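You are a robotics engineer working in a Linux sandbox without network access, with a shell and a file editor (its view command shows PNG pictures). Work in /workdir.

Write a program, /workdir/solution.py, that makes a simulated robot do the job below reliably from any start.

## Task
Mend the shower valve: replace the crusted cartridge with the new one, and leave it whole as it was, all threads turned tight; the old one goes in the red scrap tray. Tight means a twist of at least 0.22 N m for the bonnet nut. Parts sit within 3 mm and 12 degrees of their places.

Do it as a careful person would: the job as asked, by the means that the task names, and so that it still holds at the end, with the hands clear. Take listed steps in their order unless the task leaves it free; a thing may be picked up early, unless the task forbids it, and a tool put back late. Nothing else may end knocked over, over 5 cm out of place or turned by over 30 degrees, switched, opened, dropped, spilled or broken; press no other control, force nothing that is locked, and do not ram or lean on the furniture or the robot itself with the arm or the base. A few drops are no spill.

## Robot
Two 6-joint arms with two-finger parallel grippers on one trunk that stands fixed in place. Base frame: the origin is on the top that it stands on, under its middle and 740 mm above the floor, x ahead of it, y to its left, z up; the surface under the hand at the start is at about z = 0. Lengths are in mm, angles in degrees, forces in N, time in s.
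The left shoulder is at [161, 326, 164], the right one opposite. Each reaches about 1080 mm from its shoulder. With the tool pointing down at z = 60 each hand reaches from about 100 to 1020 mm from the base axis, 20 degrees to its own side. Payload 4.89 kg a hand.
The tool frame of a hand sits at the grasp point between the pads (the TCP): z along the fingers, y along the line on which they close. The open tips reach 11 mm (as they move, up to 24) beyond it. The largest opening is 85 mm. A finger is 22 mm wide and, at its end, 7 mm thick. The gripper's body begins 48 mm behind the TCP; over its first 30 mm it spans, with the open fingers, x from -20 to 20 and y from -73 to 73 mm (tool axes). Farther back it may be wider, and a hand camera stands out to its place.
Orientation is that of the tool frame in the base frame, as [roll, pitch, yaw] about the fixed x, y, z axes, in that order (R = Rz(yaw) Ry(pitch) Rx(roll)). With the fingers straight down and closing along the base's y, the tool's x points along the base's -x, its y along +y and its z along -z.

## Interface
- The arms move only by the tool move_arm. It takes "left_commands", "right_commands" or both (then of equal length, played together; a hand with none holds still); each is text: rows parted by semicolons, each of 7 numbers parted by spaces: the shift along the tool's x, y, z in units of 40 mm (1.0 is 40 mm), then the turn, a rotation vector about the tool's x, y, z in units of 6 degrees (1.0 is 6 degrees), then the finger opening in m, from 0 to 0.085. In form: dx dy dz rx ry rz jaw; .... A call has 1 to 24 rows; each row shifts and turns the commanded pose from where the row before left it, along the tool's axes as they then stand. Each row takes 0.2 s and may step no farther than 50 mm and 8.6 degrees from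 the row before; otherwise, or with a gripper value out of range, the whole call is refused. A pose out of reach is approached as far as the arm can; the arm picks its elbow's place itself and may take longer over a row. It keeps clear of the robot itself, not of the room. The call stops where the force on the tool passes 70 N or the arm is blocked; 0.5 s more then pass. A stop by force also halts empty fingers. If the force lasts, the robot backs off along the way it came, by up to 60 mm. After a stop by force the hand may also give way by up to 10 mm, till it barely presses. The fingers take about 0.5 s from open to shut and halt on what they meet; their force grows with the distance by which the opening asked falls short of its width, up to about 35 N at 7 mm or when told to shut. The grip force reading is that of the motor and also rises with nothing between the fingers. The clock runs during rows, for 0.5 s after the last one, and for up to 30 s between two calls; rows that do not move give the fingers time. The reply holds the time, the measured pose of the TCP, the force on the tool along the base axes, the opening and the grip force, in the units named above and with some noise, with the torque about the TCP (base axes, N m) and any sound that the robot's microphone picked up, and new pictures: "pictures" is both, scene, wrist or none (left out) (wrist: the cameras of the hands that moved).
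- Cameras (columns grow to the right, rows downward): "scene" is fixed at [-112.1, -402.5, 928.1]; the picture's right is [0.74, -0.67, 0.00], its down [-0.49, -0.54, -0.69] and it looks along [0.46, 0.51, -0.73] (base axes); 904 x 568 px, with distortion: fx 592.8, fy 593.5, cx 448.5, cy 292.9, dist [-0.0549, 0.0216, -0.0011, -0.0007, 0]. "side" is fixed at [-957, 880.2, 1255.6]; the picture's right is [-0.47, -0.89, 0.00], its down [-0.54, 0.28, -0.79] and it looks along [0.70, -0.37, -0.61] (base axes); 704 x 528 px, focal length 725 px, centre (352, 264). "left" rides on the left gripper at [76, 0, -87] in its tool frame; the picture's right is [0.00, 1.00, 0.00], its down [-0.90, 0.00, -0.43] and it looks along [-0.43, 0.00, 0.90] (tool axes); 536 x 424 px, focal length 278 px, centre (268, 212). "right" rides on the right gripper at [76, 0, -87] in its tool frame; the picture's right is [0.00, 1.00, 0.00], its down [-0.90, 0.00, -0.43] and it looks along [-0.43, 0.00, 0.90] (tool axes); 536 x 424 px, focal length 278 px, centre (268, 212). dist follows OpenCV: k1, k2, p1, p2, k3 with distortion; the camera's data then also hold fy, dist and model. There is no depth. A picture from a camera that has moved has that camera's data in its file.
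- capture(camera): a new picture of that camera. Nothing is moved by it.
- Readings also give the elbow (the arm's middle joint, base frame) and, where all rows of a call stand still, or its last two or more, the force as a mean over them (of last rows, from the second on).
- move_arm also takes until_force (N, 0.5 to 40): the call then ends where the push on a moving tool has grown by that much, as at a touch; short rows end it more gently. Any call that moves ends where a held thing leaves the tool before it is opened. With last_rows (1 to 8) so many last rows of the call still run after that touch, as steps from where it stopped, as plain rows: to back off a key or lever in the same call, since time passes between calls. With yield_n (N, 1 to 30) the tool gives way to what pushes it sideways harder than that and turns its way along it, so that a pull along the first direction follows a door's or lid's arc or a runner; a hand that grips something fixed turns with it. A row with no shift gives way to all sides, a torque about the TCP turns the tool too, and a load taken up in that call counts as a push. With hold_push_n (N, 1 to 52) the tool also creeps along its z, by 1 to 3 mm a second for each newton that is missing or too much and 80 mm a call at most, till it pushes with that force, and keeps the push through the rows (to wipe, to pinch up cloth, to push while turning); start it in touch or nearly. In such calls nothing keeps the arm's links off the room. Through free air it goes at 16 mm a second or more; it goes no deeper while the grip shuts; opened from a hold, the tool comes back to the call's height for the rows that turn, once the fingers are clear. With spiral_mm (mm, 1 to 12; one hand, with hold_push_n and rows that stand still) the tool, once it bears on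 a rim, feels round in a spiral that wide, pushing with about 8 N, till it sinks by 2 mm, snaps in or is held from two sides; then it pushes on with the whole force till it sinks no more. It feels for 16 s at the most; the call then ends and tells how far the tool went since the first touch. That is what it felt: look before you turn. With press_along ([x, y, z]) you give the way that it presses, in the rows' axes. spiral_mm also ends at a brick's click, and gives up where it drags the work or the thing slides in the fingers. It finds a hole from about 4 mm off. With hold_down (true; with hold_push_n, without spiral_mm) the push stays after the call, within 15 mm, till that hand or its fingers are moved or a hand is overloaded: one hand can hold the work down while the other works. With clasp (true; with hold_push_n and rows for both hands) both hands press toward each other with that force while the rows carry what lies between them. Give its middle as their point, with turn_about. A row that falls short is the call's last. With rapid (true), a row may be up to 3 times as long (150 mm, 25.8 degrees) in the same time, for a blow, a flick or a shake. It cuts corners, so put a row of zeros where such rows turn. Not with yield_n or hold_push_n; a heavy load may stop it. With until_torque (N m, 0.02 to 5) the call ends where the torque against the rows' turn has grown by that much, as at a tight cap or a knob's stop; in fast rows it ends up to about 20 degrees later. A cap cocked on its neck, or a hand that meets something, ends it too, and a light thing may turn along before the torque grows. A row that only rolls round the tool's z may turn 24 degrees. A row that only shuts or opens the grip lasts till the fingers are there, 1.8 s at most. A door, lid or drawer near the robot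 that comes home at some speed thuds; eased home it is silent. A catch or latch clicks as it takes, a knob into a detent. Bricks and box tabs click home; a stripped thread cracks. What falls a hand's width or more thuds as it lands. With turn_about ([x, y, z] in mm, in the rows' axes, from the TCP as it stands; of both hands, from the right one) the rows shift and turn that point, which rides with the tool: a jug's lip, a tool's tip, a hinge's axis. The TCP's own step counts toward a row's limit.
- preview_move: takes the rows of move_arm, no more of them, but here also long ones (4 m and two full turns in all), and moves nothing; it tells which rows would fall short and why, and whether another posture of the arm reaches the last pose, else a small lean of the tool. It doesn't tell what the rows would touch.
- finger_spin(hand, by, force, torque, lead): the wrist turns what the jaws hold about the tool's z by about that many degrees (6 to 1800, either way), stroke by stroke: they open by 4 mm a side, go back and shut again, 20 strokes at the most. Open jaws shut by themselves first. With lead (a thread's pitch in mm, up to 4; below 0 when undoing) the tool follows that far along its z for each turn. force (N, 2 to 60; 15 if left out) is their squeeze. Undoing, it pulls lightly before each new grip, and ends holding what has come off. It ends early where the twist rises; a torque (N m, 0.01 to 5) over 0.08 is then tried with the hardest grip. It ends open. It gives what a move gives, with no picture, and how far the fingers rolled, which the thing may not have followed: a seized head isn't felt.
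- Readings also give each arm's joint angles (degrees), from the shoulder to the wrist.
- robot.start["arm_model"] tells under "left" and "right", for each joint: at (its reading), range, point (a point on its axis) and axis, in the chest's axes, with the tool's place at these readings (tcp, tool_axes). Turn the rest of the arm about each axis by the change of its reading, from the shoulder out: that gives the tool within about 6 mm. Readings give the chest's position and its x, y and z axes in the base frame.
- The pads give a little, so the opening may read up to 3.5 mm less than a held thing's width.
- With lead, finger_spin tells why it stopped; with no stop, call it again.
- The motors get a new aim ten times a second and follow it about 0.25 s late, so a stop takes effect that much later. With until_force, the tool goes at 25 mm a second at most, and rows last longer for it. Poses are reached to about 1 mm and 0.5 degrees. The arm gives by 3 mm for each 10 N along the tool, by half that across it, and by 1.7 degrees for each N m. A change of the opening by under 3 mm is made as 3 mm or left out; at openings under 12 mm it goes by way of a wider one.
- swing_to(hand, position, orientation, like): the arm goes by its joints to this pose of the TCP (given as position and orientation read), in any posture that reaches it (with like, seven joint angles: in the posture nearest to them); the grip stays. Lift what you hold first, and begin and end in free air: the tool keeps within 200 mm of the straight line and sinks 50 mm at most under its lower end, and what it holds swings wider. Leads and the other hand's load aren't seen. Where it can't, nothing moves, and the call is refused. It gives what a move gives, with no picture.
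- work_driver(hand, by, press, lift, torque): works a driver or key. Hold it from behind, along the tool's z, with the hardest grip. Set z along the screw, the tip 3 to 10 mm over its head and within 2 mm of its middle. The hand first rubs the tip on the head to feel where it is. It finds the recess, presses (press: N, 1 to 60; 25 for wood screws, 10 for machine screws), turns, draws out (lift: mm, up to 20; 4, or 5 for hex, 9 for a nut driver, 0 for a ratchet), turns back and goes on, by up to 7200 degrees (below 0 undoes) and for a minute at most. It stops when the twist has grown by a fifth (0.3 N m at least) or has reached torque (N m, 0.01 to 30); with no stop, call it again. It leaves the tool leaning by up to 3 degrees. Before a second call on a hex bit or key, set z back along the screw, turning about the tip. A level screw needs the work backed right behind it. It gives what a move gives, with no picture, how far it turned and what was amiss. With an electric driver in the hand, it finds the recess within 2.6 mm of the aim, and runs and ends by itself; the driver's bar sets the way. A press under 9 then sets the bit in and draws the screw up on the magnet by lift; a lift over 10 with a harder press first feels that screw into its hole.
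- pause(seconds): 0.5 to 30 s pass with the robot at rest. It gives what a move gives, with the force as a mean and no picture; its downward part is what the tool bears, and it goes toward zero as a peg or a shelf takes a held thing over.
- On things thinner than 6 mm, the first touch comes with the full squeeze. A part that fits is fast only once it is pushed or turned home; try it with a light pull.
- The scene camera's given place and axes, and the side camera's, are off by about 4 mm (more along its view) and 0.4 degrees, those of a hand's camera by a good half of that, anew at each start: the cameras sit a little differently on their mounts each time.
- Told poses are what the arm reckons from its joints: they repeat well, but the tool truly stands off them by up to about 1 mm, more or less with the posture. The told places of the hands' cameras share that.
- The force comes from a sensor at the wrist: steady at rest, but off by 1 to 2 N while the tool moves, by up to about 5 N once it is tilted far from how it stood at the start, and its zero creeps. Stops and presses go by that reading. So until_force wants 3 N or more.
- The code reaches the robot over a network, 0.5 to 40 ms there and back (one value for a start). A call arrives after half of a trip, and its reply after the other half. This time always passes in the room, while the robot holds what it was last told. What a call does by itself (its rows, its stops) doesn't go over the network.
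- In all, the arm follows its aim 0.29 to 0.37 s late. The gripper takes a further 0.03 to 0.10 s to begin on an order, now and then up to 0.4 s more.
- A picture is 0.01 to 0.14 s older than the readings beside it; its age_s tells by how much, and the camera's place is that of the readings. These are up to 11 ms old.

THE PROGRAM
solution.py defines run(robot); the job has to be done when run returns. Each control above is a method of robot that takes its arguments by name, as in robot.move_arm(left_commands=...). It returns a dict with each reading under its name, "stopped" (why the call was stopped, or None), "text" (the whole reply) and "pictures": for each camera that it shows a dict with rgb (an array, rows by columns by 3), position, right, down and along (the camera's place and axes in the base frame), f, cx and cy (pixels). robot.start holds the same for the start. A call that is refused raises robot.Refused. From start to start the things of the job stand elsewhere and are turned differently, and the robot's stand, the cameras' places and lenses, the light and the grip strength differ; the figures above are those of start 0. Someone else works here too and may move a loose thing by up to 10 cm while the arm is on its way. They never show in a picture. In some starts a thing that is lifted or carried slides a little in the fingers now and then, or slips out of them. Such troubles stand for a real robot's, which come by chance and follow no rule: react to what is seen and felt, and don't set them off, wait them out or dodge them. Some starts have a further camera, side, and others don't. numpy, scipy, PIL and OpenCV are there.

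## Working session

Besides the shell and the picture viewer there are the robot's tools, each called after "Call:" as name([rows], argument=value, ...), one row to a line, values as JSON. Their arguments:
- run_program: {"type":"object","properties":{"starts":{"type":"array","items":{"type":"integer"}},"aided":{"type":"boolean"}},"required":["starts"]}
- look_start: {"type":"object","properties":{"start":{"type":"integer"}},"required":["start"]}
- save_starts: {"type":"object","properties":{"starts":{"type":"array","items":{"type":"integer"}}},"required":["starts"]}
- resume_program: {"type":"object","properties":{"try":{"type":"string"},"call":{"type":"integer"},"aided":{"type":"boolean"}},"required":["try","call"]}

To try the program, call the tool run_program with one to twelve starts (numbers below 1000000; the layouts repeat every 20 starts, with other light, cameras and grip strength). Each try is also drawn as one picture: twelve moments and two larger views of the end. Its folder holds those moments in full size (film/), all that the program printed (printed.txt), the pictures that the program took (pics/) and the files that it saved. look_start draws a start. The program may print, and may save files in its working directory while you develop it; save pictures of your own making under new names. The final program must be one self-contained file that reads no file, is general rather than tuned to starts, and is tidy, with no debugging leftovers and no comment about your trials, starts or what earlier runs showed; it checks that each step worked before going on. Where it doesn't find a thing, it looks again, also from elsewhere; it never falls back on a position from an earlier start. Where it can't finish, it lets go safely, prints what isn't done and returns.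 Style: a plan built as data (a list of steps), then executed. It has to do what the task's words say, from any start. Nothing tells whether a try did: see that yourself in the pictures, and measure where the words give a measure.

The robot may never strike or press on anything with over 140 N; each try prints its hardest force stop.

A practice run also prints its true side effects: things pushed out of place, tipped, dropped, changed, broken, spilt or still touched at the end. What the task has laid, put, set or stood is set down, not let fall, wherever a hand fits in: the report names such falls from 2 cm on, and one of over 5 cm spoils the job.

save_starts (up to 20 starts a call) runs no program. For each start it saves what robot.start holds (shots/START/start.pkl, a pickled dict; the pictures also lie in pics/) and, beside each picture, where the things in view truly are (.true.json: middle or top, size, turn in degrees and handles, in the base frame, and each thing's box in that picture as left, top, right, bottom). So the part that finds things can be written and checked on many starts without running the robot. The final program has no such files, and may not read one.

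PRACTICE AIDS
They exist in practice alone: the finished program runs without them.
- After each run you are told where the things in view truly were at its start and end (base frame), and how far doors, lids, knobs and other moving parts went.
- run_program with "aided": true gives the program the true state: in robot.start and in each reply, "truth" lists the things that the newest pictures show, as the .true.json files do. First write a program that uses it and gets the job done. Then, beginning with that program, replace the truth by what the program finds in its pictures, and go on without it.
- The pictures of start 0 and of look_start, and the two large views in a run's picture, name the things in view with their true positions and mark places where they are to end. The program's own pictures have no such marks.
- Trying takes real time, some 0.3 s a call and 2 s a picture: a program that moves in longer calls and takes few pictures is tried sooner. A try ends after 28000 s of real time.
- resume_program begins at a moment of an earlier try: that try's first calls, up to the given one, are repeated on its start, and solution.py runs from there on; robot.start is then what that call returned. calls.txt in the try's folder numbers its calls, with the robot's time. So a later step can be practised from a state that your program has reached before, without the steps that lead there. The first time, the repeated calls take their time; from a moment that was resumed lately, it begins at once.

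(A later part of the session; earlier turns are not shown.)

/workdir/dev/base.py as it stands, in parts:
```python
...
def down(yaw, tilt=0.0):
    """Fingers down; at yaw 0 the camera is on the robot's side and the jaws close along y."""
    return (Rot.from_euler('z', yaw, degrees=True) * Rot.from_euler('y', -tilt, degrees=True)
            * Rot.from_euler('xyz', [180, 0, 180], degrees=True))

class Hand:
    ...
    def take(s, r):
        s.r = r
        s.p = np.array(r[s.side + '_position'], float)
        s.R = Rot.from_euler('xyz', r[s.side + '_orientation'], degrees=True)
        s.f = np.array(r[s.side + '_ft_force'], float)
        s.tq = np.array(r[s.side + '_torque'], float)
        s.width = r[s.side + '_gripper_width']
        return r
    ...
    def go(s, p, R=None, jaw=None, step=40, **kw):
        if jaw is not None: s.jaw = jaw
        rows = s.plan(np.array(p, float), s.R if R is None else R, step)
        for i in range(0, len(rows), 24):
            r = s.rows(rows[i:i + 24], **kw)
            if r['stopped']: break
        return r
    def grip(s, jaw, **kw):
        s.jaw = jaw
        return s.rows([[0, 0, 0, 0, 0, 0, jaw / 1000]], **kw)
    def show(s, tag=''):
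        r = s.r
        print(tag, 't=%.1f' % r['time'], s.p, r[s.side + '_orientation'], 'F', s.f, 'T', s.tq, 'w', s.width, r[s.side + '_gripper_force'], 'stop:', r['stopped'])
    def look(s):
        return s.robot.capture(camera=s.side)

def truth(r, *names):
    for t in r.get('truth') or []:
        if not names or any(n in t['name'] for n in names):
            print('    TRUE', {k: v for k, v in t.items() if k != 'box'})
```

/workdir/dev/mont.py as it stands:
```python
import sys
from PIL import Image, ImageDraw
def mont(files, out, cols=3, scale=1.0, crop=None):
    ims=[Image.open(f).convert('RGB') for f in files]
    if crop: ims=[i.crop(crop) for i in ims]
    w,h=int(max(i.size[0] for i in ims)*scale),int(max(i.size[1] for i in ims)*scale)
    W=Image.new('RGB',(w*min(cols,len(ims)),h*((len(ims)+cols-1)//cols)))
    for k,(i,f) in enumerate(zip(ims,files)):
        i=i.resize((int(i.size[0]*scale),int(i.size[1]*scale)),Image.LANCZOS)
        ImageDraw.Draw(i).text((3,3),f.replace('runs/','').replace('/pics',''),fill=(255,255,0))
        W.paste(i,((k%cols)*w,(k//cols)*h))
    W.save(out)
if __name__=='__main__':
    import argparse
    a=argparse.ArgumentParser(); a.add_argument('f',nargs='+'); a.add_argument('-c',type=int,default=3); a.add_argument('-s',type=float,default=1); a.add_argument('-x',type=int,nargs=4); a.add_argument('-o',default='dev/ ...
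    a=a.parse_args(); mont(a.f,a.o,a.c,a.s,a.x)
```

```bash
cd /workdir && d=$(ls -d runs/* | tail -1); cat $d/printed.txt | cut -c1-220; python3 dev/mont.py $(ls $d/pics/*left.png | grep -v 000_) -c 3
```

```text
 t=5.8 [309.7 188.6 200.7] [179.9, -0.1, 180.0] F [-0.2  0.5  0.2] T [-0.08 -0.02  0.05] w 85.1 0.0 stop: None
 t=7.1 [310.3 190.6 120.2] [-179.7, -0.1, 180.0] F [-0.4  0.4  0.5] T [-0.06 -0.07  0.04] w 60.5 0.0 stop: None
grip t=8.7 [310.3 190.7 120.3] [-179.7, -0.1, 180.0] F [-0.2  0.2  0.5] T [-0.03 -0.06  0.04] w 35.6 44.2 stop: None
    TRUE {'name': 'lever handle', 'centre': [282.0, 190.0, 114.0], 'size': [36.0, 92.0, 32.0], 'yaw': -90.0, 'tilt': 1, 'foot_top_z': [96.0, 131.0]}
pull t=9.6 [310.3 189.9 121. ] [179.9, 0.3, -180.0] F [ 0.8  0.2 -1.2] T [-0.06 -0.05  0.01] w 35.6 44.7 stop: None
pull t=10.4 [310.3 189.9 123.6] [-179.8, 0.1, -180.0] F [ 2.   1.7 -2.2] T [-0.02 -0.11  0.01] w 35.6 44.4 stop: None
pull t=11.2 [310.  190.1 126.4] [179.9, -0.2, -180.0] F [ 2.6 -0.4 -2. ] T [-0.03 -0.12  0.01] w 35.6 44.2 stop: None
pull t=12.1 [310.  189.8 128.3] [179.8, -0.2, -179.9] F [ 2.3  1.3 -2.2] T [-0.03 -0.08  0.03] w 35.6 44.4 stop: None
pull t=12.9 [309.9 190.1 129.9] [-179.8, 0.3, -179.9] F [ 2.7 -0.9 -1.6] T [ 0.02 -0.16 -0.01] w 35.6 44.2 stop: None
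pull t=13.7 [310.  189.8 132.4] [179.9, -0.1, -179.9] F [-0.1  0.1 -1.4] T [ 0.02 -0.1   0.02] w 35.6 44.3 stop: None
pull t=14.6 [309.9 190.3 134.1] [179.9, 0.1, 179.6] F [ 2.6 -0.7 -1.7] T [ 0.01 -0.1   0.02] w 35.6 44.2 stop: None
pull t=15.4 [309.7 189.8 135.6] [-179.7, -0.1, -179.9] F [ 3.1  0.1 -2.4] T [ 0.01 -0.14  0.01] w 35.6 44.5 stop: None
pull t=16.2 [309.7 190.  138.4] [179.9, 0.2, -179.9] F [ 0.   0.1 -1.6] T [-0.02 -0.1   0.  ] w 35.6 44.2 stop: None
pull t=17.0 [309.7 189.8 139.9] [179.9, -0.5, -179.9] F [-0.2  0.2 -1.5] T [-0.02 -0.06  0.01] w 35.6 45.0 stop: None
pull t=17.9 [310.2 190.5 141.7] [179.9, 0.3, -179.9] F [-0.3 -0.2 -1.4] T [ 0.02 -0.06  0.04] w 35.6 44.5 stop: None
pull t=18.7 [310.6 189.2 144.4] [-179.8, -0.1, 179.6] F [-0.2  0.2 -1.4] T [-0.06 -0.05  0.03] w 35.6 44.2 stop: None
up t=19.7 [309.3 190.4 190.1] [-179.9, -0.2, -179.9] F [-0.1  0.1 -1.3] T [-0.01 -0.04  0.01] w 35.6 44.6 stop: None
    TRUE {'name': 'new cartridge', 'centre': [324.0, -23.0, 41.0], 'size': [35.0, 39.0, 82.0], 'yaw': 62.0, 'tilt': 0, 'foot_top_z': [0.0, 82.0]}
    TRUE {'name': 'lever handle', 'centre': [281.0, 190.0, 184.0], 'size': [36.0, 92.0, 32.0], 'yaw': -90.0, 'tilt': 1, 'foot_top_z': [167.0, 200.0]}
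    TRUE {'name': 'trim sleeve', 'centre': [310.0, 190.0, 72.0], 'size': [60.0, 60.0, 44.0], 'yaw': -90.0, 'tilt': 0, 'foot_top_z': [50.0, 94.0]}
    TRUE {'name': 'crusted cartridge', 'centre': [308.0, 190.0, 77.0], 'size': [35.0, 39.0, 82.0], 'yaw': -90.0, 'tilt': 0, 'foot_top_z': [36.0, 118.0]}
    TRUE {'name': 'red scrap tray', 'top': [329.0, 474.0, 4.0], 'size': [116.0, 146.0], 'yaw': -103.0}
    TRUE {'name': 'leaflet', 'centre': [525.0, 131.0, 133.0], 'size': [420.0, 193.0, 265.0], 'yaw': -101.0, 'tilt': 0, 'foot_top_z': [0.0, 265.0]}
    TRUE {'name': 'scrap tray', 'centre': [329.0, 474.0, 15.0], 'size': [130.0, 160.0, 30.0], 'yaw': -103.0, 'tilt': 0, 'foot_top_z': [0.0, 30.0]}
 t=21.6 [231.3 379.1 190.3] [179.9, -0.2, 179.8] F [2.6 1.5 1.1] T [ 0.02  0.17 -0.09] w 35.6 45.0 stop: None
 t=22.4 [230.2 378.8 189. ] [179.8, -0.4, 179.7] F [1.2 2.4 2.5] T [-0.04  0.22 -0.15] w 35.6 44.5 stop: None
touch t=23.2 [230.  378.1 187.7] [179.8, -0.5, 179.6] F [-0.4  3.5  3.4] T [-0.08  0.26 -0.19] w 35.6 44.2 stop: None
    TRUE {'name': 'lever handle', 'centre': [206.0, 380.0, 188.0], 'size': [36.0, 92.0, 32.0], 'yaw': -95.0, 'tilt': 13, 'foot_top_z': [162.0, 214.0]}
open t=25.1 [230.2 378.4 187.3] [179.9, -0.7, 179.4] F [-0.2  0.1  0.4] T [-0.01 -0.03  0.02] w 59.9 0.0 stop: None
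    TRUE {'name': 'lever handle', 'centre': [268.0, 425.0, 41.0], 'size': [36.0, 92.0, 32.0], 'yaw': -3.0, 'tilt': 136, 'foot_top_z': [-5.0, 86.0]}
    TRUE {'name': 'lever handle', 'centre': [268.0, 425.0, 41.0], 'size': [36.0, 92.0, 32.0], 'yaw': -3.0, 'tilt': 136, 'foot_top_z': [-5.0, 86.0]}
    TRUE {'name': 'new cartridge', 'centre': [324.0, -23.0, 41.0], 'size': [35.0, 39.0, 82.0], 'yaw': 62.0, 'tilt': 0, 'foot_top_z': [0.0, 82.0]}
    TRUE {'name': 'lever handle', 'centre': [268.0, 425.0, 41.0], 'size': [36.0, 92.0, 32.0], 'yaw': -3.0, 'tilt': 136, 'foot_top_z': [-5.0, 86.0]}
    TRUE {'name': 'bonnet nut', 'centre': [310.0, 190.0, 71.0], 'size': [54.0, 54.0, 32.0], 'yaw': -90.0, 'tilt': 0, 'foot_top_z': [55.0, 87.0]}
    TRUE {'name': 'trim sleeve', 'centre': [310.0, 190.0, 72.0], 'size': [60.0, 60.0, 44.0], 'yaw': -90.0, 'tilt': 0, 'foot_top_z': [50.0, 94.0]}
    TRUE {'name': 'crusted cartridge', 'centre': [308.0, 190.0, 77.0], 'size': [35.0, 39.0, 82.0], 'yaw': -90.0, 'tilt': 0, 'foot_top_z': [36.0, 118.0]}
    TRUE {'name': 'red scrap tray', 'top': [333.0, 483.0, 4.0], 'size': [116.0, 146.0], 'yaw': -105.0}
    TRUE {'name': 'leaflet', 'centre': [525.0, 131.0, 133.0], 'size': [420.0, 193.0, 265.0], 'yaw': -101.0, 'tilt': 0, 'foot_top_z': [0.0, 265.0]}
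    TRUE {'name': 'scrap tray', 'centre': [333.0, 483.0, 15.0], 'size': [130.0, 160.0, 30.0], 'yaw': -105.0, 'tilt': 0, 'foot_top_z': [0.0, 30.0]}
 t=29.7 [310.5 189.9  86.5] [-179.7, 0.4, -180.0] F [-0.2  0.5  0.4] T [-0.07 -0.04  0.04] w 85.1 0.0 stop: None
grip t=31.3 [310.7 190.3  86.5] [-179.4, 0.2, -180.0] F [-0.2  0.1  0.5] T [-0.02 -0.07  0.03] w 59.6 44.2 stop: None
    TRUE {'name': 'trim sleeve', 'centre': [310.0, 190.0, 72.0], 'size': [60.0, 60.0, 44.0], 'yaw': -90.0, 'tilt': 0, 'foot_top_z': [50.0, 94.0]}
pull t=32.2 [310.1 189.8  87.8] [179.8, 0.3, 180.0] F [1.9 1.3 1.4] T [-0.02 -0.09  0.02] w 59.6 44.7 stop: None
pull t=33.0 [310.6 189.8  89.8] [-179.8, 0.0, 180.0] F [ 0.8  0.8 -1. ] T [ 0.03 -0.1   0.01] w 59.6 44.6 stop: None
pull t=33.8 [310.  190.   91.5] [179.8, -0.1, -179.9] F [ 3.1  1.1 -1.7] T [ 0.   -0.12  0.03] w 59.6 44.5 stop: None
pull t=34.7 [310.  190.   94.2] [179.8, 0.0, -179.9] F [ 5.1  0.5 -2.8] T [ 0.01 -0.1   0.03] w 59.6 44.3 stop: None
pull t=35.5 [309.9 190.1  96.7] [-179.9, -0.1, -179.9] F [ 3.3  2.1 -2.2] T [-0.01 -0.16 -0.01] w 59.6 44.5 stop: None
pull t=36.3 [310.2 189.6  97.6] [-180.0, 0.1, 179.6] F [ 2.1  2.2 -1.8] T [ 0.06 -0.1   0.01] w 59.6 44.8 stop: None
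time: 36.3
left_position: [310.2, 189.6, 97.6]
left_orientation: [-180.0, 0.1, 179.6]
left_ft_force: [2.1, 2.2, -1.8]
left_torque: [0.06, -0.1, 0.01]
left_gripper_width: 59.6
left_gripper_force: 44.8
left_joint angles: [19.4, -13.6, 0.0, 140.9, 127.4, 90.0, 19.0]
left_elbow: [-36.0, 446.8, 577.0]
right_position: [466.8, -149.5, 360.0]
right_orientation: [180.0, 0.1, 180.0]
right_ft_force: [0.3, 0.1, 0.0]
right_torque: [-0.02, 0.06, -0.01]
right_gripper_width: 85.1
right_gripper_force: 0.1
right_joint angles: [17.7, -3.0, 0.0, 91.0, 88.1, 90.1, 17.7]
right_elbow: [37.2, -420.0, 588.0]
left joints allow a turn about the tool's z of: [190.0, -150.0]
chest position: [-0.0, 0.1, 164.1]
chest axes: [[1.0, 0.0, 0.0], [0.0, 1.0, 0.0], [0.0, 0.0, 1.0]]
    TRUE {'name': 'new cartridge', 'centre': [324.0, -23.0, 41.0], 'size': [35.0, 39.0, 82.0], 'yaw': 62.0, 'tilt': 0, 'foot_top_z': [0.0, 82.0]}
    TRUE {'name': 'lever handle', 'centre': [268.0, 425.0, 41.0], 'size': [36.0, 92.0, 32.0], 'yaw': -3.0, 'tilt': 136, 'foot_top_z': [-5.0, 86.0]}
    TRUE {'name': 'bonnet nut', 'centre': [310.0, 190.0, 71.0], 'size': [54.0, 54.0, 32.0], 'yaw': -90.0, 'tilt': 0, 'foot_top_z': [55.0, 87.0]}
    TRUE {'name': 'trim sleeve', 'centre': [309.0, 190.0, 83.0], 'size': [60.0, 60.0, 44.0], 'yaw': -90.0, 'tilt': 0, 'foot_top_z': [61.0, 106.0]}
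    TRUE {'name': 'crusted cartridge', 'centre': [308.0, 190.0, 77.0], 'size': [35.0, 39.0, 82.0], 'yaw': -90.0, 'tilt': 0, 'foot_top_z': [36.0, 118.0]}
    TRUE {'name': 'red scrap tray', 'top': [333.0, 483.0, 4.0], 'size': [116.0, 146.0], 'yaw': -105.0}
    TRUE {'name': 'leaflet', 'centre': [525.0, 131.0, 133.0], 'size': [420.0, 193.0, 265.0], 'yaw': -101.0, 'tilt': 0, 'foot_top_z': [0.0, 265.0]}
    TRUE {'name': 'scrap tray', 'centre': [333.0, 483.0, 15.0], 'size': [130.0, 160.0, 30.0], 'yaw': -105.0, 'tilt': 0, 'foot_top_z': [0.0, 30.0]}
```

View /workdir/dev/a.png

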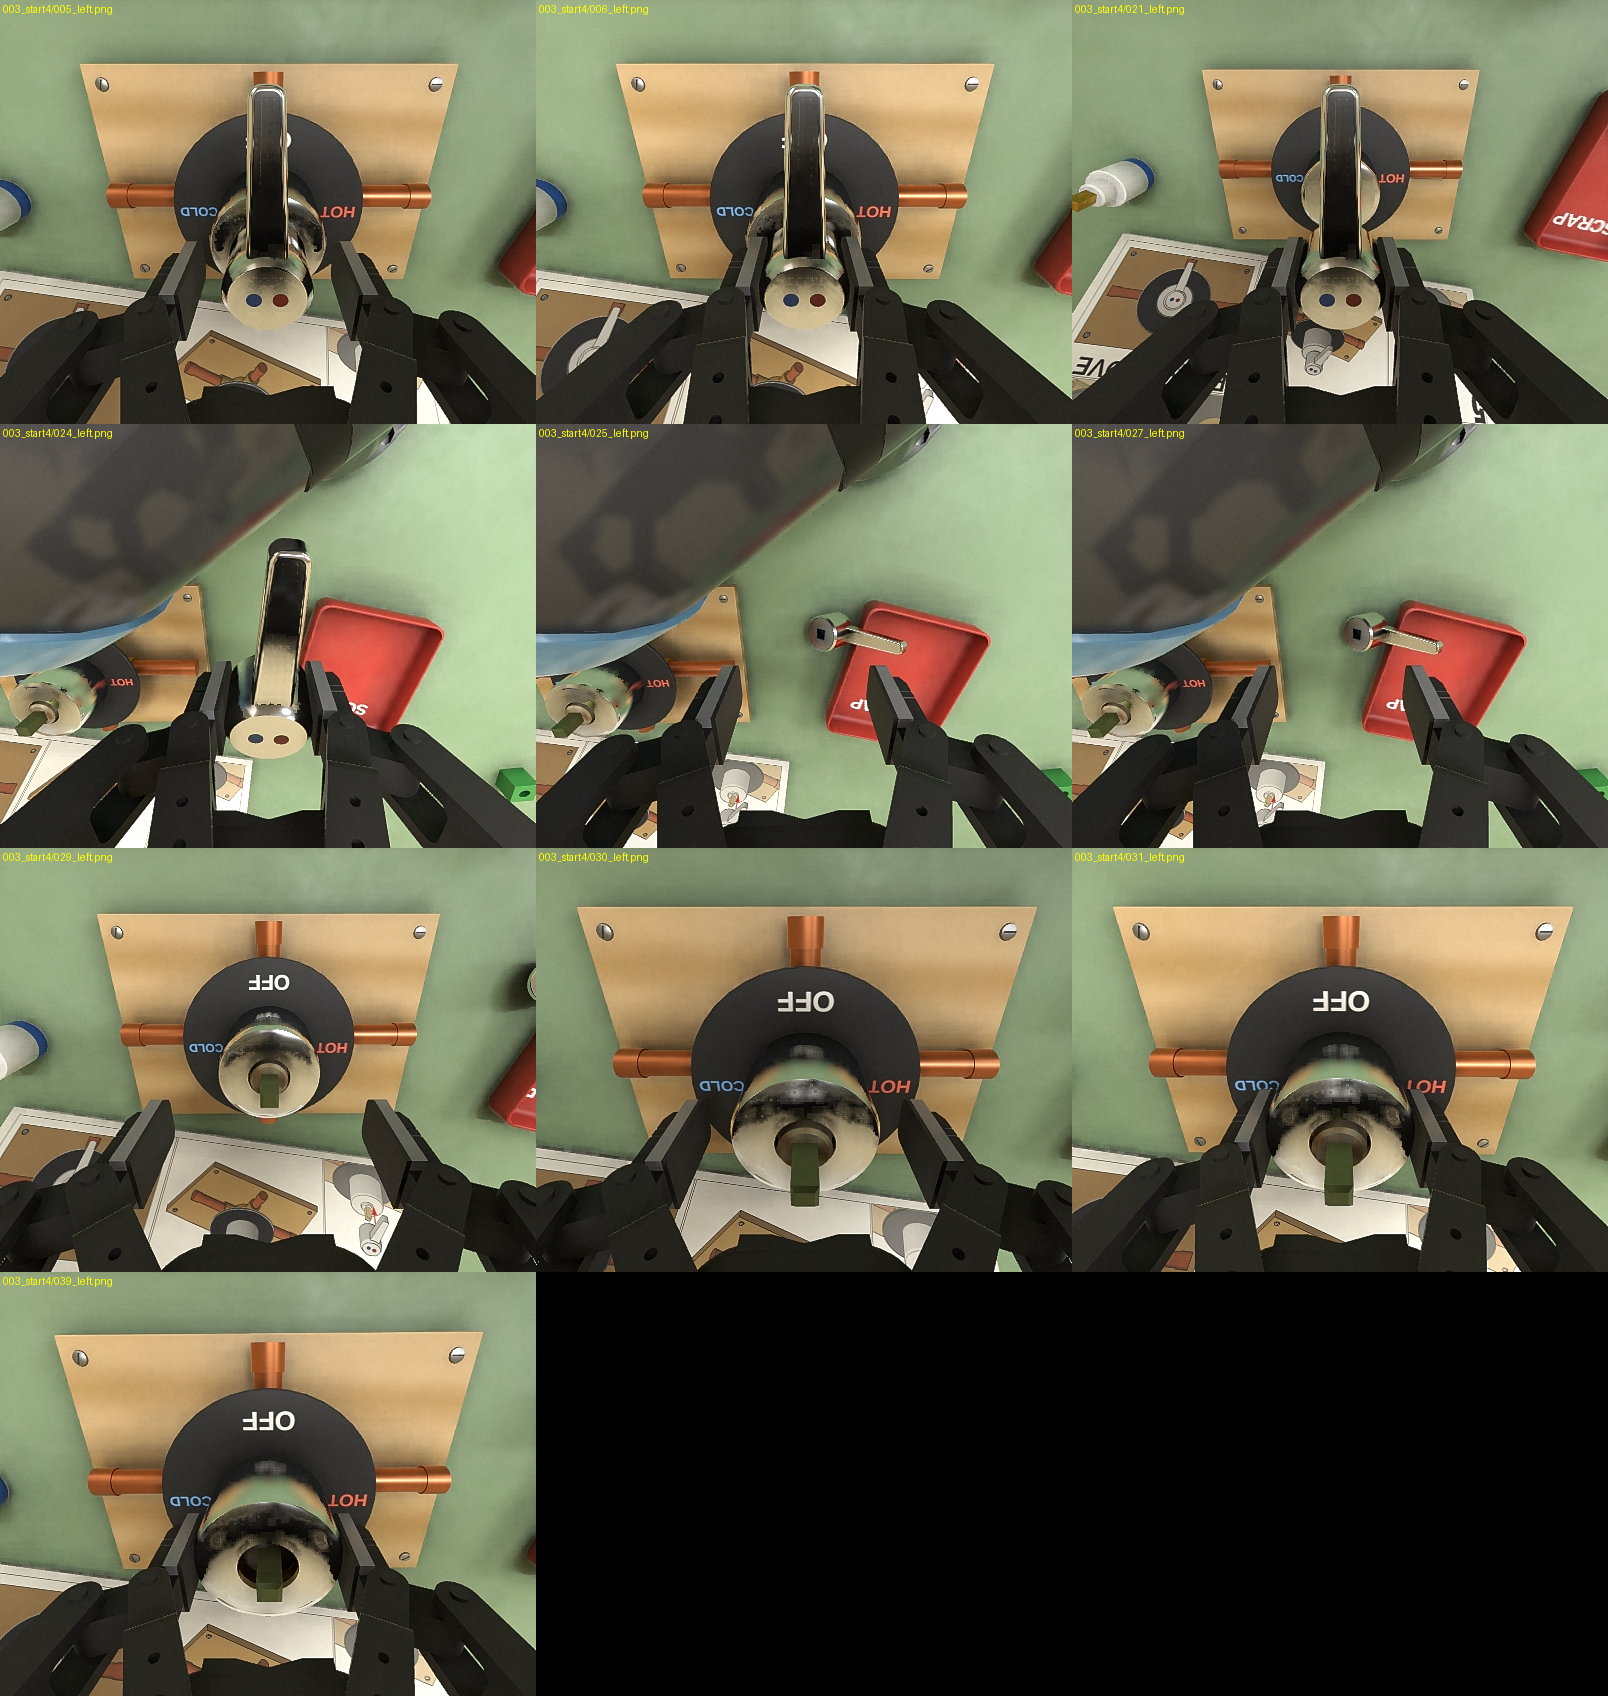

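```bash
cd /workdir && cat dev/base.py > solution.py && cat >> solution.py <<'EOF'

def brief(r):
    return ' | '.join(l for l in r['text'].split('\n') if not l.startswith(('left_', 'right_', 'chest', 'time')))

def run(robot):
    L, R = Hand(robot, 'left'), Hand(robot, 'right')
    Y = 0
    R.go([330, 100, 330], down(Y))
    R.go([310, 190, 200], down(Y))
    R.go([310, 190, 120], down(Y), jaw=60)
    R.grip(0); R.show('grip')
    R.go([310, 190, 190], down(Y))
    R.go([400, -150, 190], down(Y))
    R.go([400, -150, 45], down(Y)); R.show()
    R.go([400, -150, 10], down(Y), until_force=4, pictures='wrist'); R.show('touch'); truth(R.r, 'handle'); print(brief(R.r))
    R.grip(60, pictures='wrist'); R.show('open'); truth(R.r, 'handle'); print(brief(R.r))
    R.go([400, -150, 100], down(Y), pictures='wrist'); truth(R.r, 'handle')
    R.go([400, -150, 200], down(Y), jaw=85)
    R.go([310, 190, 200], down(Y))
    R.go([310, 190, 84], down(Y))
    R.grip(0); R.show('grip')
    R.go([310, 190, 190], down(Y), step=15, pictures='wrist')
    R.go([480, -230, 190], down(Y))
    R.go([480, -230, 50], down(Y))
    R.go([480, -230, 10], down(Y), until_force=4, pictures='wrist'); R.show('touch'); truth(R.r, 'sleeve')
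    R.grip(85); R.go([480, -230, 110], down(Y), pictures='wrist'); truth(R.r, 'sleeve')
    R.go([480, -230, 200], down(Y))
    R.go([310, 190, 200], down(Y))
    R.go([310, 190, 130], down(Y), pictures='wrist')
    R.go([310, 190, 80], down(Y), jaw=70, pictures='wrist'); truth(R.r, 'nut')
    for k in range(8):
        R.take(robot.finger_spin(hand='right', by=-180, force=30, lead=-2)); R.show('spin'); print(brief(R.r)); truth(R.look(), 'nut')
        if R.width < 56: break
EOF
```

```text
(no output)
```

Call:
run_program(starts=[4], aided=true)

```text
start 4: the program ran to its end; ended at 161 s after 38 calls; force stops 0; side effects: shower nut is still touched; picture: runs/004_start4/film.png
truly, at the start (base frame, mm): new cartridge middle [324.0, -23.0, 41.0], turned 62.0 degrees; lever handle middle [282.0, 190.0, 113.0], turned -90.0 degrees; trim sleeve middle [310.0, 190.0, 72.0], turned -90.0 degrees; red scrap tray top [329.0, 474.0, 4.0], turned -103.0 degrees; leaflet middle [525.0, 131.0, 133.0], turned -101.0 degrees; green coil middle [510.0, 730.0, 14.0], turned -173.0 degrees; scrap tray middle [329.0, 474.0, 15.0], turned -103.0 degrees
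truly, at the end (base frame, mm): new cartridge middle [324.0, -23.0, 41.0], turned 62.0 degrees; lever handle middle [372.0, -150.0, 16.0], turned -90.0 degrees; bonnet nut middle [310.0, 190.0, 82.0], turned 89.0 degrees; trim sleeve middle [481.0, -229.0, 22.0], turned -90.0 degrees; crusted cartridge middle [308.0, 190.0, 77.0], turned -90.0 degrees; red scrap tray top [329.0, 474.0, 4.0], turned -103.0 degrees; leaflet middle [525.0, 131.0, 133.0], turned -101.0 degrees; scrap tray middle [329.0, 474.0, 15.0], turned -103.0 degrees; green coil middle [510.0, 730.0, 14.0], turned -173.0 degrees
4.0], 'yaw': -90.0, 'tilt': 0, 'foot_top_z': [0.0, 44.0]}
    TRUE {'name': 'trim sleeve', 'centre': [481.0, -229.0, 22.0], 'size': [60.0, 60.0, 44.0], 'yaw': -90.0, 'tilt': 0, 'foot_top_z': [0.0, 44.0]}
    TRUE {'name': 'bonnet nut', 'centre': [310.0, 190.0, 71.0], 'size': [54.0, 54.0, 32.0], 'yaw': -90.0, 'tilt': 0, 'foot_top_z': [55.0, 87.0]}
spin t=49.6 [310.3 189.9  81.3] [180.0, 0.0, 0.1] F [ 0.3 -0.1  0.1] T [0.   0.05 0.  ] w 68.0 0.0 stop: None
fingers rolled: -180.0 | strokes: 2
    TRUE {'name': 'bonnet nut', 'centre': [310.0, 190.0, 72.0], 'size': [54.0, 54.0, 32.0], 'yaw': 90.0, 'tilt': 0, 'foot_top_z': [56.0, 88.0]}
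spin t=68.5 [310.4 190.   82.1] [180.0, -0.1, 0.2] F [ 0.2 -0.1 -0.2] T [0.02 0.05 0.01] w 68.0 0.0 stop: None
fingers rolled: -180.0 | strokes: 2
    TRUE {'name': 'bonnet nut', 'centre': [310.0, 190.0, 73.0], 'size': [54.0, 54.0, 32.0], 'yaw': -90.0, 'tilt': 0, 'foot_top_z': [57.0, 89.0]}
spin t=87.5 [310.1 190.   83. ] [179.9, -0.2, 0.4] F [ 0.3  0.2 -0.2] T [-0.06  0.05  0.01] w 68.0 0.2 stop: None
fingers rolled: -180.0 | strokes: 2
    TRUE {'name': 'bonnet nut', 'centre': [310.0, 190.0, 74.0], 'size': [54.0, 54.0, 32.0], 'yaw': 90.0, 'tilt': 0, 'foot_top_z': [58.0, 90.0]}
spin t=106.4 [310.4 189.9  84.5] [-179.8, -0.1, 0.3] F [ 0.1  0.2 -0.1] T [-0.06  0.03  0.  ] w 68.0 0.1 stop: None
fingers rolled: -180.0 | strokes: 2
    TRUE {'name': 'bonnet nut', 'centre': [310.0, 190.0, 75.0], 'size': [54.0, 54.0, 32.0], 'yaw': -91.0, 'tilt': 0, 'foot_top_z': [59.0, 91.0]}
spin t=125.0 [310.3 189.9  86. ] [-180.0, 0.0, 0.1] F [0.5 0.2 0.2] T [-0.04  0.11  0.  ] w 68.0 0.1 stop: None
fingers rolled: -180.0 | strokes: 2
    TRUE {'name': 'bonnet nut', 'centre': [310.0, 190.0, 75.0], 'size': [54.0, 54.0, 32.0], 'yaw': 90.0, 'tilt': 0, 'foot_top_z': [59.0, 91.0]}
spin t=143.7 [310.3 189.9  87.5] [179.9, -0.1, 0.1] F [0.1 0.1 0. ] T [-0.03  0.04 -0.03] w 68.0 0.1 stop: None
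fingers rolled: -180.0 | strokes: 2
    TRUE {'name': 'bonnet nut', 'centre': [310.0, 190.0, 76.0], 'size': [54.0, 54.0, 32.0], 'yaw': -91.0, 'tilt': 0, 'foot_top_z': [60.0, 92.0]}
spin t=160.7 [311.  190.   93.1] [179.7, -0.1, -0.2] F [-0.3 -0.1 -1.5] T [-0.01 -0.02  0.01] w 54.0 44.3 stop: it has come off its thread and is still held
fingers rolled: -180.0 | strokes: 2 | stopped: it has come off its thread and is still held
    TRUE {'name': 'bonnet nut', 'centre': [310.0, 190.0, 82.0], 'size': [54.0, 54.0, 32.0], 'yaw': 89.0, 'tilt': 0, 'foot_top_z': [66.0, 98.0]}
```

```bash
cd /workdir && d=$(ls -d runs/* | tail -1); cat $d/printed.txt | cut -c1-420; python3 dev/mont.py $(ls $d/pics/*right.png | grep -v 000_ | head -12) -c 3; tail -12 $d/calls.txt
```

```text
grip t=5.8 [311.1 190.  120.7] [179.7, 0.0, -180.0] F [-0.2  0.1  0.6] T [ 0.01 -0.03  0.01] w 35.6 44.2 stop: None
 t=10.7 [ 400.1 -150.1   45.9] [-180.0, 0.0, 180.0] F [ 0.4  0.1 -0.8] T [-0.03  0.08 -0.01] w 35.6 44.3 stop: None
touch t=12.5 [ 399.9 -150.2   23.6] [-180.0, 0.0, 180.0] F [0.3 0.2 1.1] T [-0.05  0.06 -0.02] w 35.6 44.9 stop: stopped in row 1 (right hand): the force on the tool changed by as much as was asked; the commanded pose now lies on the row's line, as far along as the tool got
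    TRUE {'name': 'lever handle', 'centre': [370.0, -150.0, 15.0], 'size': [36.0, 92.0, 32.0], 'yaw': -90.0, 'tilt': 5, 'foot_top_z': [-5.0, 35.0]}
right joints allow a turn about the tool's z of: [150.0, -190.0] | stopped in row 1 (right hand): the force on the tool changed by as much as was asked; the commanded pose now lies on the row's line, as far along as the tool got
open t=13.6 [ 399.9 -150.2   23.5] [-180.0, 0.0, 180.0] F [0.5 0.3 0. ] T [-0.06  0.1  -0.01] w 60.8 0.1 stop: None
    TRUE {'name': 'lever handle', 'centre': [372.0, -150.0, 16.0], 'size': [36.0, 92.0, 32.0], 'yaw': -90.0, 'tilt': 0, 'foot_top_z': [0.0, 32.0]}
right joints allow a turn about the tool's z of: [150.0, -190.0]
    TRUE {'name': 'lever handle', 'centre': [372.0, -150.0, 16.0], 'size': [36.0, 92.0, 32.0], 'yaw': -90.0, 'tilt': 0, 'foot_top_z': [0.0, 32.0]}
grip t=21.5 [310.3 190.1  84.1] [180.0, -0.2, 180.0] F [0.3 0.1 0.3] T [-0.07  0.05  0.01] w 59.6 44.6 stop: None
touch t=29.9 [ 480.5 -229.5   33.9] [-179.9, 0.1, 180.0] F [0.7 0.1 0.7] T [-0.05  0.07 -0.01] w 59.6 45.0 stop: stopped in row 2 (right hand): the force on the tool changed by as much as was asked; the commanded pose now lies on the row's line, as far along as the tool got
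    TRUE {'name': 'trim sleeve', 'centre': [481.0, -229.0, 22.0], 'size': [60.0, 60.0, 44.0], 'yaw': -90.0, 'tilt': 0, 'foot_top_z': [0.0, 44.0]}
    TRUE {'name': 'trim sleeve', 'centre': [481.0, -229.0, 22.0], 'size': [60.0, 60.0, 44.0], 'yaw': -90.0, 'tilt': 0, 'foot_top_z': [0.0, 44.0]}
    TRUE {'name': 'bonnet nut', 'centre': [310.0, 190.0, 71.0], 'size': [54.0, 54.0, 32.0], 'yaw': -90.0, 'tilt': 0, 'foot_top_z': [55.0, 87.0]}
spin t=49.6 [310.3 189.9  81.3] [180.0, 0.0, 0.1] F [ 0.3 -0.1  0.1] T [0.   0.05 0.  ] w 68.0 0.0 stop: None
fingers rolled: -180.0 | strokes: 2
    TRUE {'name': 'bonnet nut', 'centre': [310.0, 190.0, 72.0], 'size': [54.0, 54.0, 32.0], 'yaw': 90.0, 'tilt': 0, 'foot_top_z': [56.0, 88.0]}
spin t=68.5 [310.4 190.   82.1] [180.0, -0.1, 0.2] F [ 0.2 -0.1 -0.2] T [0.02 0.05 0.01] w 68.0 0.0 stop: None
fingers rolled: -180.0 | strokes: 2
    TRUE {'name': 'bonnet nut', 'centre': [310.0, 190.0, 73.0], 'size': [54.0, 54.0, 32.0], 'yaw': -90.0, 'tilt': 0, 'foot_top_z': [57.0, 89.0]}
spin t=87.5 [310.1 190.   83. ] [179.9, -0.2, 0.4] F [ 0.3  0.2 -0.2] T [-0.06  0.05  0.01] w 68.0 0.2 stop: None
fingers rolled: -180.0 | strokes: 2
    TRUE {'name': 'bonnet nut', 'centre': [310.0, 190.0, 74.0], 'size': [54.0, 54.0, 32.0], 'yaw': 90.0, 'tilt': 0, 'foot_top_z': [58.0, 90.0]}
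spin t=106.4 [310.4 189.9  84.5] [-179.8, -0.1, 0.3] F [ 0.1  0.2 -0.1] T [-0.06  0.03  0.  ] w 68.0 0.1 stop: None
fingers rolled: -180.0 | strokes: 2
    TRUE {'name': 'bonnet nut', 'centre': [310.0, 190.0, 75.0], 'size': [54.0, 54.0, 32.0], 'yaw': -91.0, 'tilt': 0, 'foot_top_z': [59.0, 91.0]}
spin t=125.0 [310.3 189.9  86. ] [-180.0, 0.0, 0.1] F [0.5 0.2 0.2] T [-0.04  0.11  0.  ] w 68.0 0.1 stop: None
fingers rolled: -180.0 | strokes: 2
    TRUE {'name': 'bonnet nut', 'centre': [310.0, 190.0, 75.0], 'size': [54.0, 54.0, 32.0], 'yaw': 90.0, 'tilt': 0, 'foot_top_z': [59.0, 91.0]}
spin t=143.7 [310.3 189.9  87.5] [179.9, -0.1, 0.1] F [0.1 0.1 0. ] T [-0.03  0.04 -0.03] w 68.0 0.1 stop: None
fingers rolled: -180.0 | strokes: 2
    TRUE {'name': 'bonnet nut', 'centre': [310.0, 190.0, 76.0], 'size': [54.0, 54.0, 32.0], 'yaw': -91.0, 'tilt': 0, 'foot_top_z': [60.0, 92.0]}
spin t=160.7 [311.  190.   93.1] [179.7, -0.1, -0.2] F [-0.3 -0.1 -1.5] T [-0.01 -0.02  0.01] w 54.0 44.3 stop: it has come off its thread and is still held
fingers rolled: -180.0 | strokes: 2 | stopped: it has come off its thread and is still held
    TRUE {'name': 'bonnet nut', 'centre': [310.0, 190.0, 82.0], 'size': [54.0, 54.0, 32.0], 'yaw': 89.0, 'tilt': 0, 'foot_top_z': [66.0, 98.0]}
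27 68.5 s finger_spin
28 68.5 s capture
29 87.5 s finger_spin
30 87.5 s capture
31 106.4 s finger_spin
32 106.4 s capture
33 125.0 s finger_spin
34 125.0 s capture
35 143.7 s finger_spin
36 143.7 s capture
37 160.7 s finger_spin
38 160.7 s capture
```

View /workdir/dev/a.png

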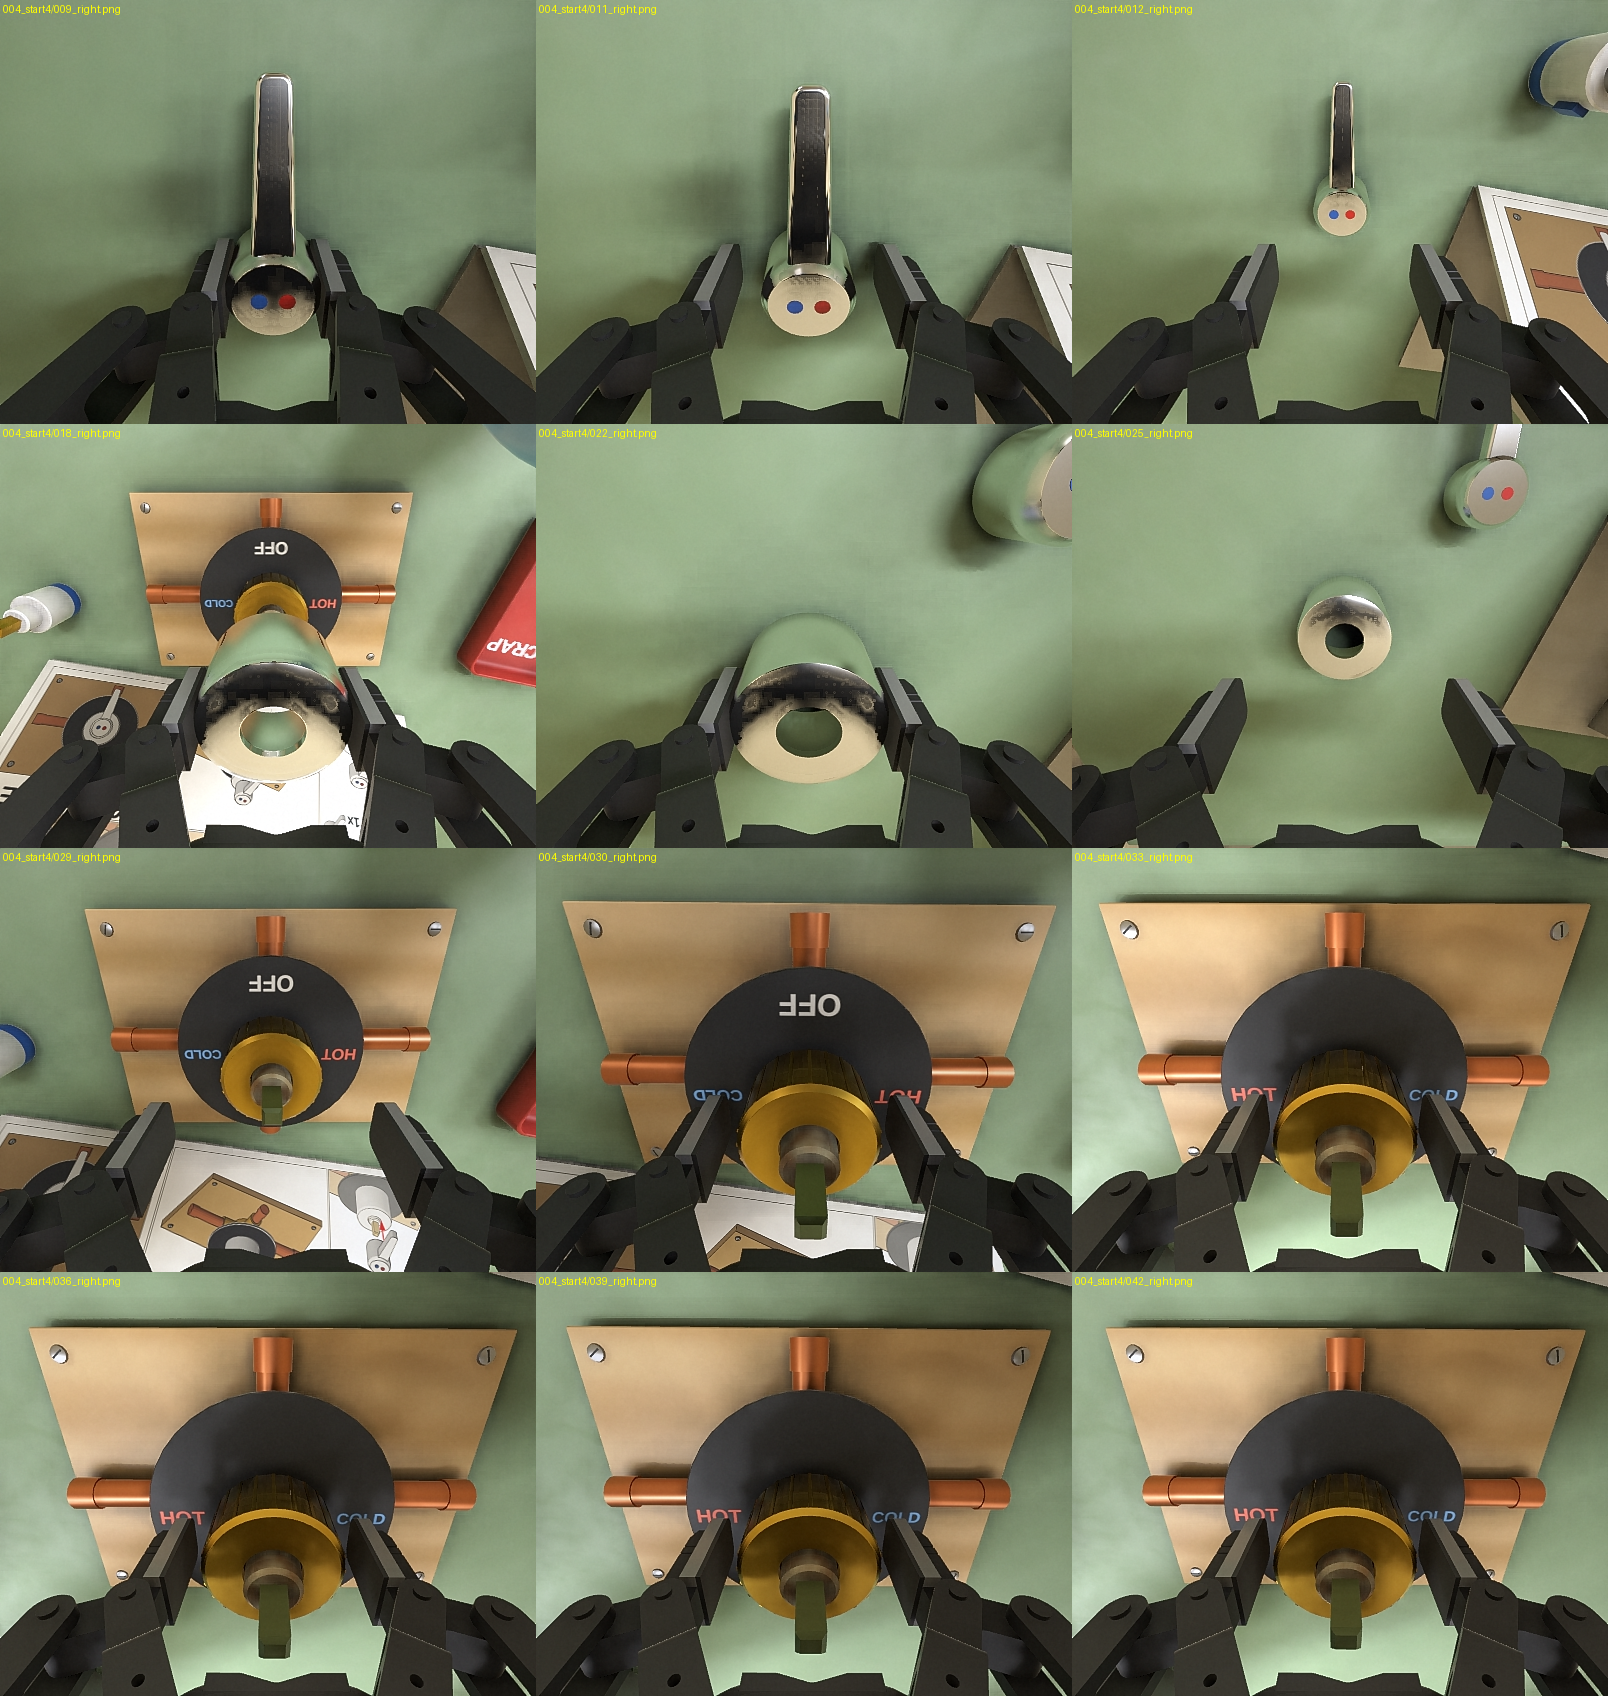

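```bash
cd /workdir && cat >> dev/base.py <<'EOF'

def brief(r):
    return ' | '.join(l for l in r['text'].split('\n') if not l.startswith(('left_', 'right_', 'chest', 'time')))
EOF
cat dev/base.py > solution.py && cat >> solution.py <<'EOF'

def run(robot):
    L, R = Hand(robot, 'left'), Hand(robot, 'right')
    R.jaw = 0
    R.show(); print(R.r['right_joint angles'])
    R.go([310, 190, 190], step=15, pictures='wrist'); truth(R.r, 'nut')
    R.go([310, 190, 190], down(-90))
    R.go([310, 190, 190], down(0))
    R.go([400, -260, 190], down(0))
    R.go([400, -260, 45], down(0))
    R.go([400, -260, 10], down(0), until_force=4, pictures='wrist'); R.show('touch'); truth(R.r, 'nut')
    R.grip(85); R.go([400, -260, 110], down(0), pictures='wrist'); truth(R.r, 'nut')
    R.go([400, -260, 200], down(0))
    R.go([310, 190, 200], down(0))
    R.go([310, 190, 120], down(0), pictures='wrist')
    R.go([310, 190, 120], down(90), pictures='wrist')
    R.go([310, 190, 120], down(0))
    R.go([310, 190, 90], down(0), jaw=50, pictures='wrist')
    R.grip(0, pictures='wrist'); R.show('grip'); truth(R.r, 'crust')
    for k in range(10):
        R.go([310, 190, 93 + 3 * k], down(0)); R.show('pull')
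    R.go([310, 190, 190], down(0), pictures='wrist'); truth(R.r, 'crust')
    R.go([329, 440, 190], down(0)); R.show()
    R.go([329, 460, 80], down(0)); R.show()
    R.go([329, 460, 40], down(0), until_force=4, pictures='wrist'); R.show('touch'); truth(R.r, 'crust')
    R.grip(60); R.go([329, 460, 190], down(0), pictures='wrist'); truth(R.r, 'crust')
    R.go([310, 190, 190], down(0))
    R.go([310, 190, 90], down(0), jaw=85, pictures='wrist')
    R.go([370, 190, 70], down(0), pictures='wrist')
    R.go([310, 190, 90], down(90), pictures='wrist')
EOF
```

```text
(no output)
```

Call:
resume_program(try="004_start4", call=37, aided=true)

```text
start 4: the program ran to its end; ended at 209 s after 35 calls; force stops 0; side effects: none; picture: runs/005_start4/film.png
truly, at the start (base frame, mm): new cartridge middle [324.0, -23.0, 41.0], turned 62.0 degrees; lever handle middle [282.0, 190.0, 113.0], turned -90.0 degrees; trim sleeve middle [310.0, 190.0, 72.0], turned -90.0 degrees; red scrap tray top [329.0, 474.0, 4.0], turned -103.0 degrees; leaflet middle [525.0, 131.0, 133.0], turned -101.0 degrees; green coil middle [510.0, 730.0, 14.0], turned -173.0 degrees; scrap tray middle [329.0, 474.0, 15.0], turned -103.0 degrees
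truly, at the end (base frame, mm): new cartridge middle [324.0, -23.0, 41.0], turned 62.0 degrees; lever handle middle [372.0, -150.0, 16.0], turned -90.0 degrees; bonnet nut middle [326.0, 438.0, 20.0], turned 135.0 degrees; trim sleeve middle [481.0, -229.0, 22.0], turned -90.0 degrees; crusted cartridge middle [308.0, 190.0, 77.0], turned -90.0 degrees; red scrap tray top [329.0, 467.0, 4.0], turned -103.0 degrees; leaflet middle [525.0, 131.0, 133.0], turned -101.0 degrees; scrap tray middle [329.0, 467.0, 15.0], turned -103.0 degrees; green coil middle [510.0, 730.0, 14.0], turned -173.0 degrees
    TRUE {'name': 'bonnet nut', 'centre': [310.0, 190.0, 179.0], 'size': [54.0, 54.0, 32.0], 'yaw': 89.0, 'tilt': 0, 'foot_top_z': [163.0, 196.0]}
touch t=168.2 [306.1 187.3 188. ] [179.0, 0.1, 52.0] F [-0.1  0.  -1.1] T [-0.01  0.02  0.  ] w 54.0 44.9 stop: None
    TRUE {'name': 'bonnet nut', 'centre': [306.0, 187.0, 177.0], 'size': [54.0, 54.0, 32.0], 'yaw': 141.0, 'tilt': 1, 'foot_top_z': [160.0, 193.0]}
    TRUE {'name': 'bonnet nut', 'centre': [310.0, 190.0, 76.0], 'size': [54.0, 54.0, 32.0], 'yaw': 136.0, 'tilt': 0, 'foot_top_z': [60.0, 92.0]}
grip t=182.4 [310.7 189.8  93.4] [179.8, 0.0, 179.9] F [-1.3 -2.3 11.4] T [-0.06  0.08  0.01] w 52.0 43.8 stop: None
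    TRUE {'name': 'crusted cartridge', 'centre': [308.0, 190.0, 77.0], 'size': [35.0, 39.0, 82.0], 'yaw': -90.0, 'tilt': 0, 'foot_top_z': [36.0, 118.0]}
pull t=183.2 [310.7 189.8  93.4] [179.8, 0.1, 179.9] F [ 3.  -1.7 10.6] T [-0.07  0.14  0.03] w 52.0 43.8 stop: None
pull t=184.1 [310.7 189.9  93.4] [179.9, 0.1, -179.7] F [ 5.8 -3.6  6. ] T [ 0.32  0.14 -0.04] w 52.0 44.1 stop: None
pull t=184.9 [309.8 190.2  95.8] [-179.8, -0.1, 179.8] F [ 2.8 -0.3 -2. ] T [ 0.01 -0.05  0.  ] w 52.0 43.6 stop: None
pull t=185.7 [308.1 190.2 102.9] [-179.7, -0.1, -179.7] F [ 0.3  0.  -1.1] T [-0.03  0.05 -0.02] w 52.0 44.0 stop: None
pull t=186.6 [310.5 189.5 105.7] [179.9, 0.2, 179.8] F [ 0.   0.2 -1. ] T [-0.04  0.   -0.03] w 52.0 43.9 stop: None
pull t=187.4 [309.9 190.6 108. ] [-179.7, -0.1, -179.7] F [ 0.5 -0.1 -1.2] T [ 0.01  0.09 -0.04] w 52.0 43.7 stop: None
pull t=188.2 [309.7 190.3 110.8] [179.6, -0.1, 179.8] F [ 0.5 -0.3 -1.1] T [ 0.05  0.08 -0.02] w 52.0 43.4 stop: None
pull t=189.0 [310.5 189.7 114.4] [-179.7, -0.1, 179.8] F [ 0.1 -0.2 -0.8] T [ 0.02  0.02 -0.02] w 52.0 43.8 stop: None
pull t=189.9 [309.6 190.3 117. ] [179.9, 0.2, -179.7] F [ 0.2  0.1 -1.1] T [-0.02  0.03 -0.02] w 52.0 43.6 stop: None
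pull t=190.7 [310.4 189.4 119.4] [179.9, 0.2, 179.8] F [ 0.4  0.4 -1.1] T [-0.06  0.07  0.  ] w 52.0 43.2 stop: None
    TRUE {'name': 'crusted cartridge', 'centre': [308.0, 190.0, 77.0], 'size': [35.0, 39.0, 82.0], 'yaw': -90.0, 'tilt': 0, 'foot_top_z': [36.0, 118.0]}
 t=193.9 [327.9 421.3 189.4] [179.8, -0.1, 179.8] F [ 0.2 -0.4 -0.8] T [0.05 0.05 0.01] w 52.0 43.4 stop: None
 t=195.1 [328.2 444.7 115.8] [179.6, 0.1, 179.8] F [ 0.2 -0.2 -0.7] T [0.02 0.02 0.02] w 52.0 43.8 stop: None
touch t=199.0 [328.2 459.2  40.2] [179.7, 0.1, -179.7] F [ 0.2 -0.2 -0.6] T [0.   0.04 0.  ] w 52.0 43.7 stop: None
```

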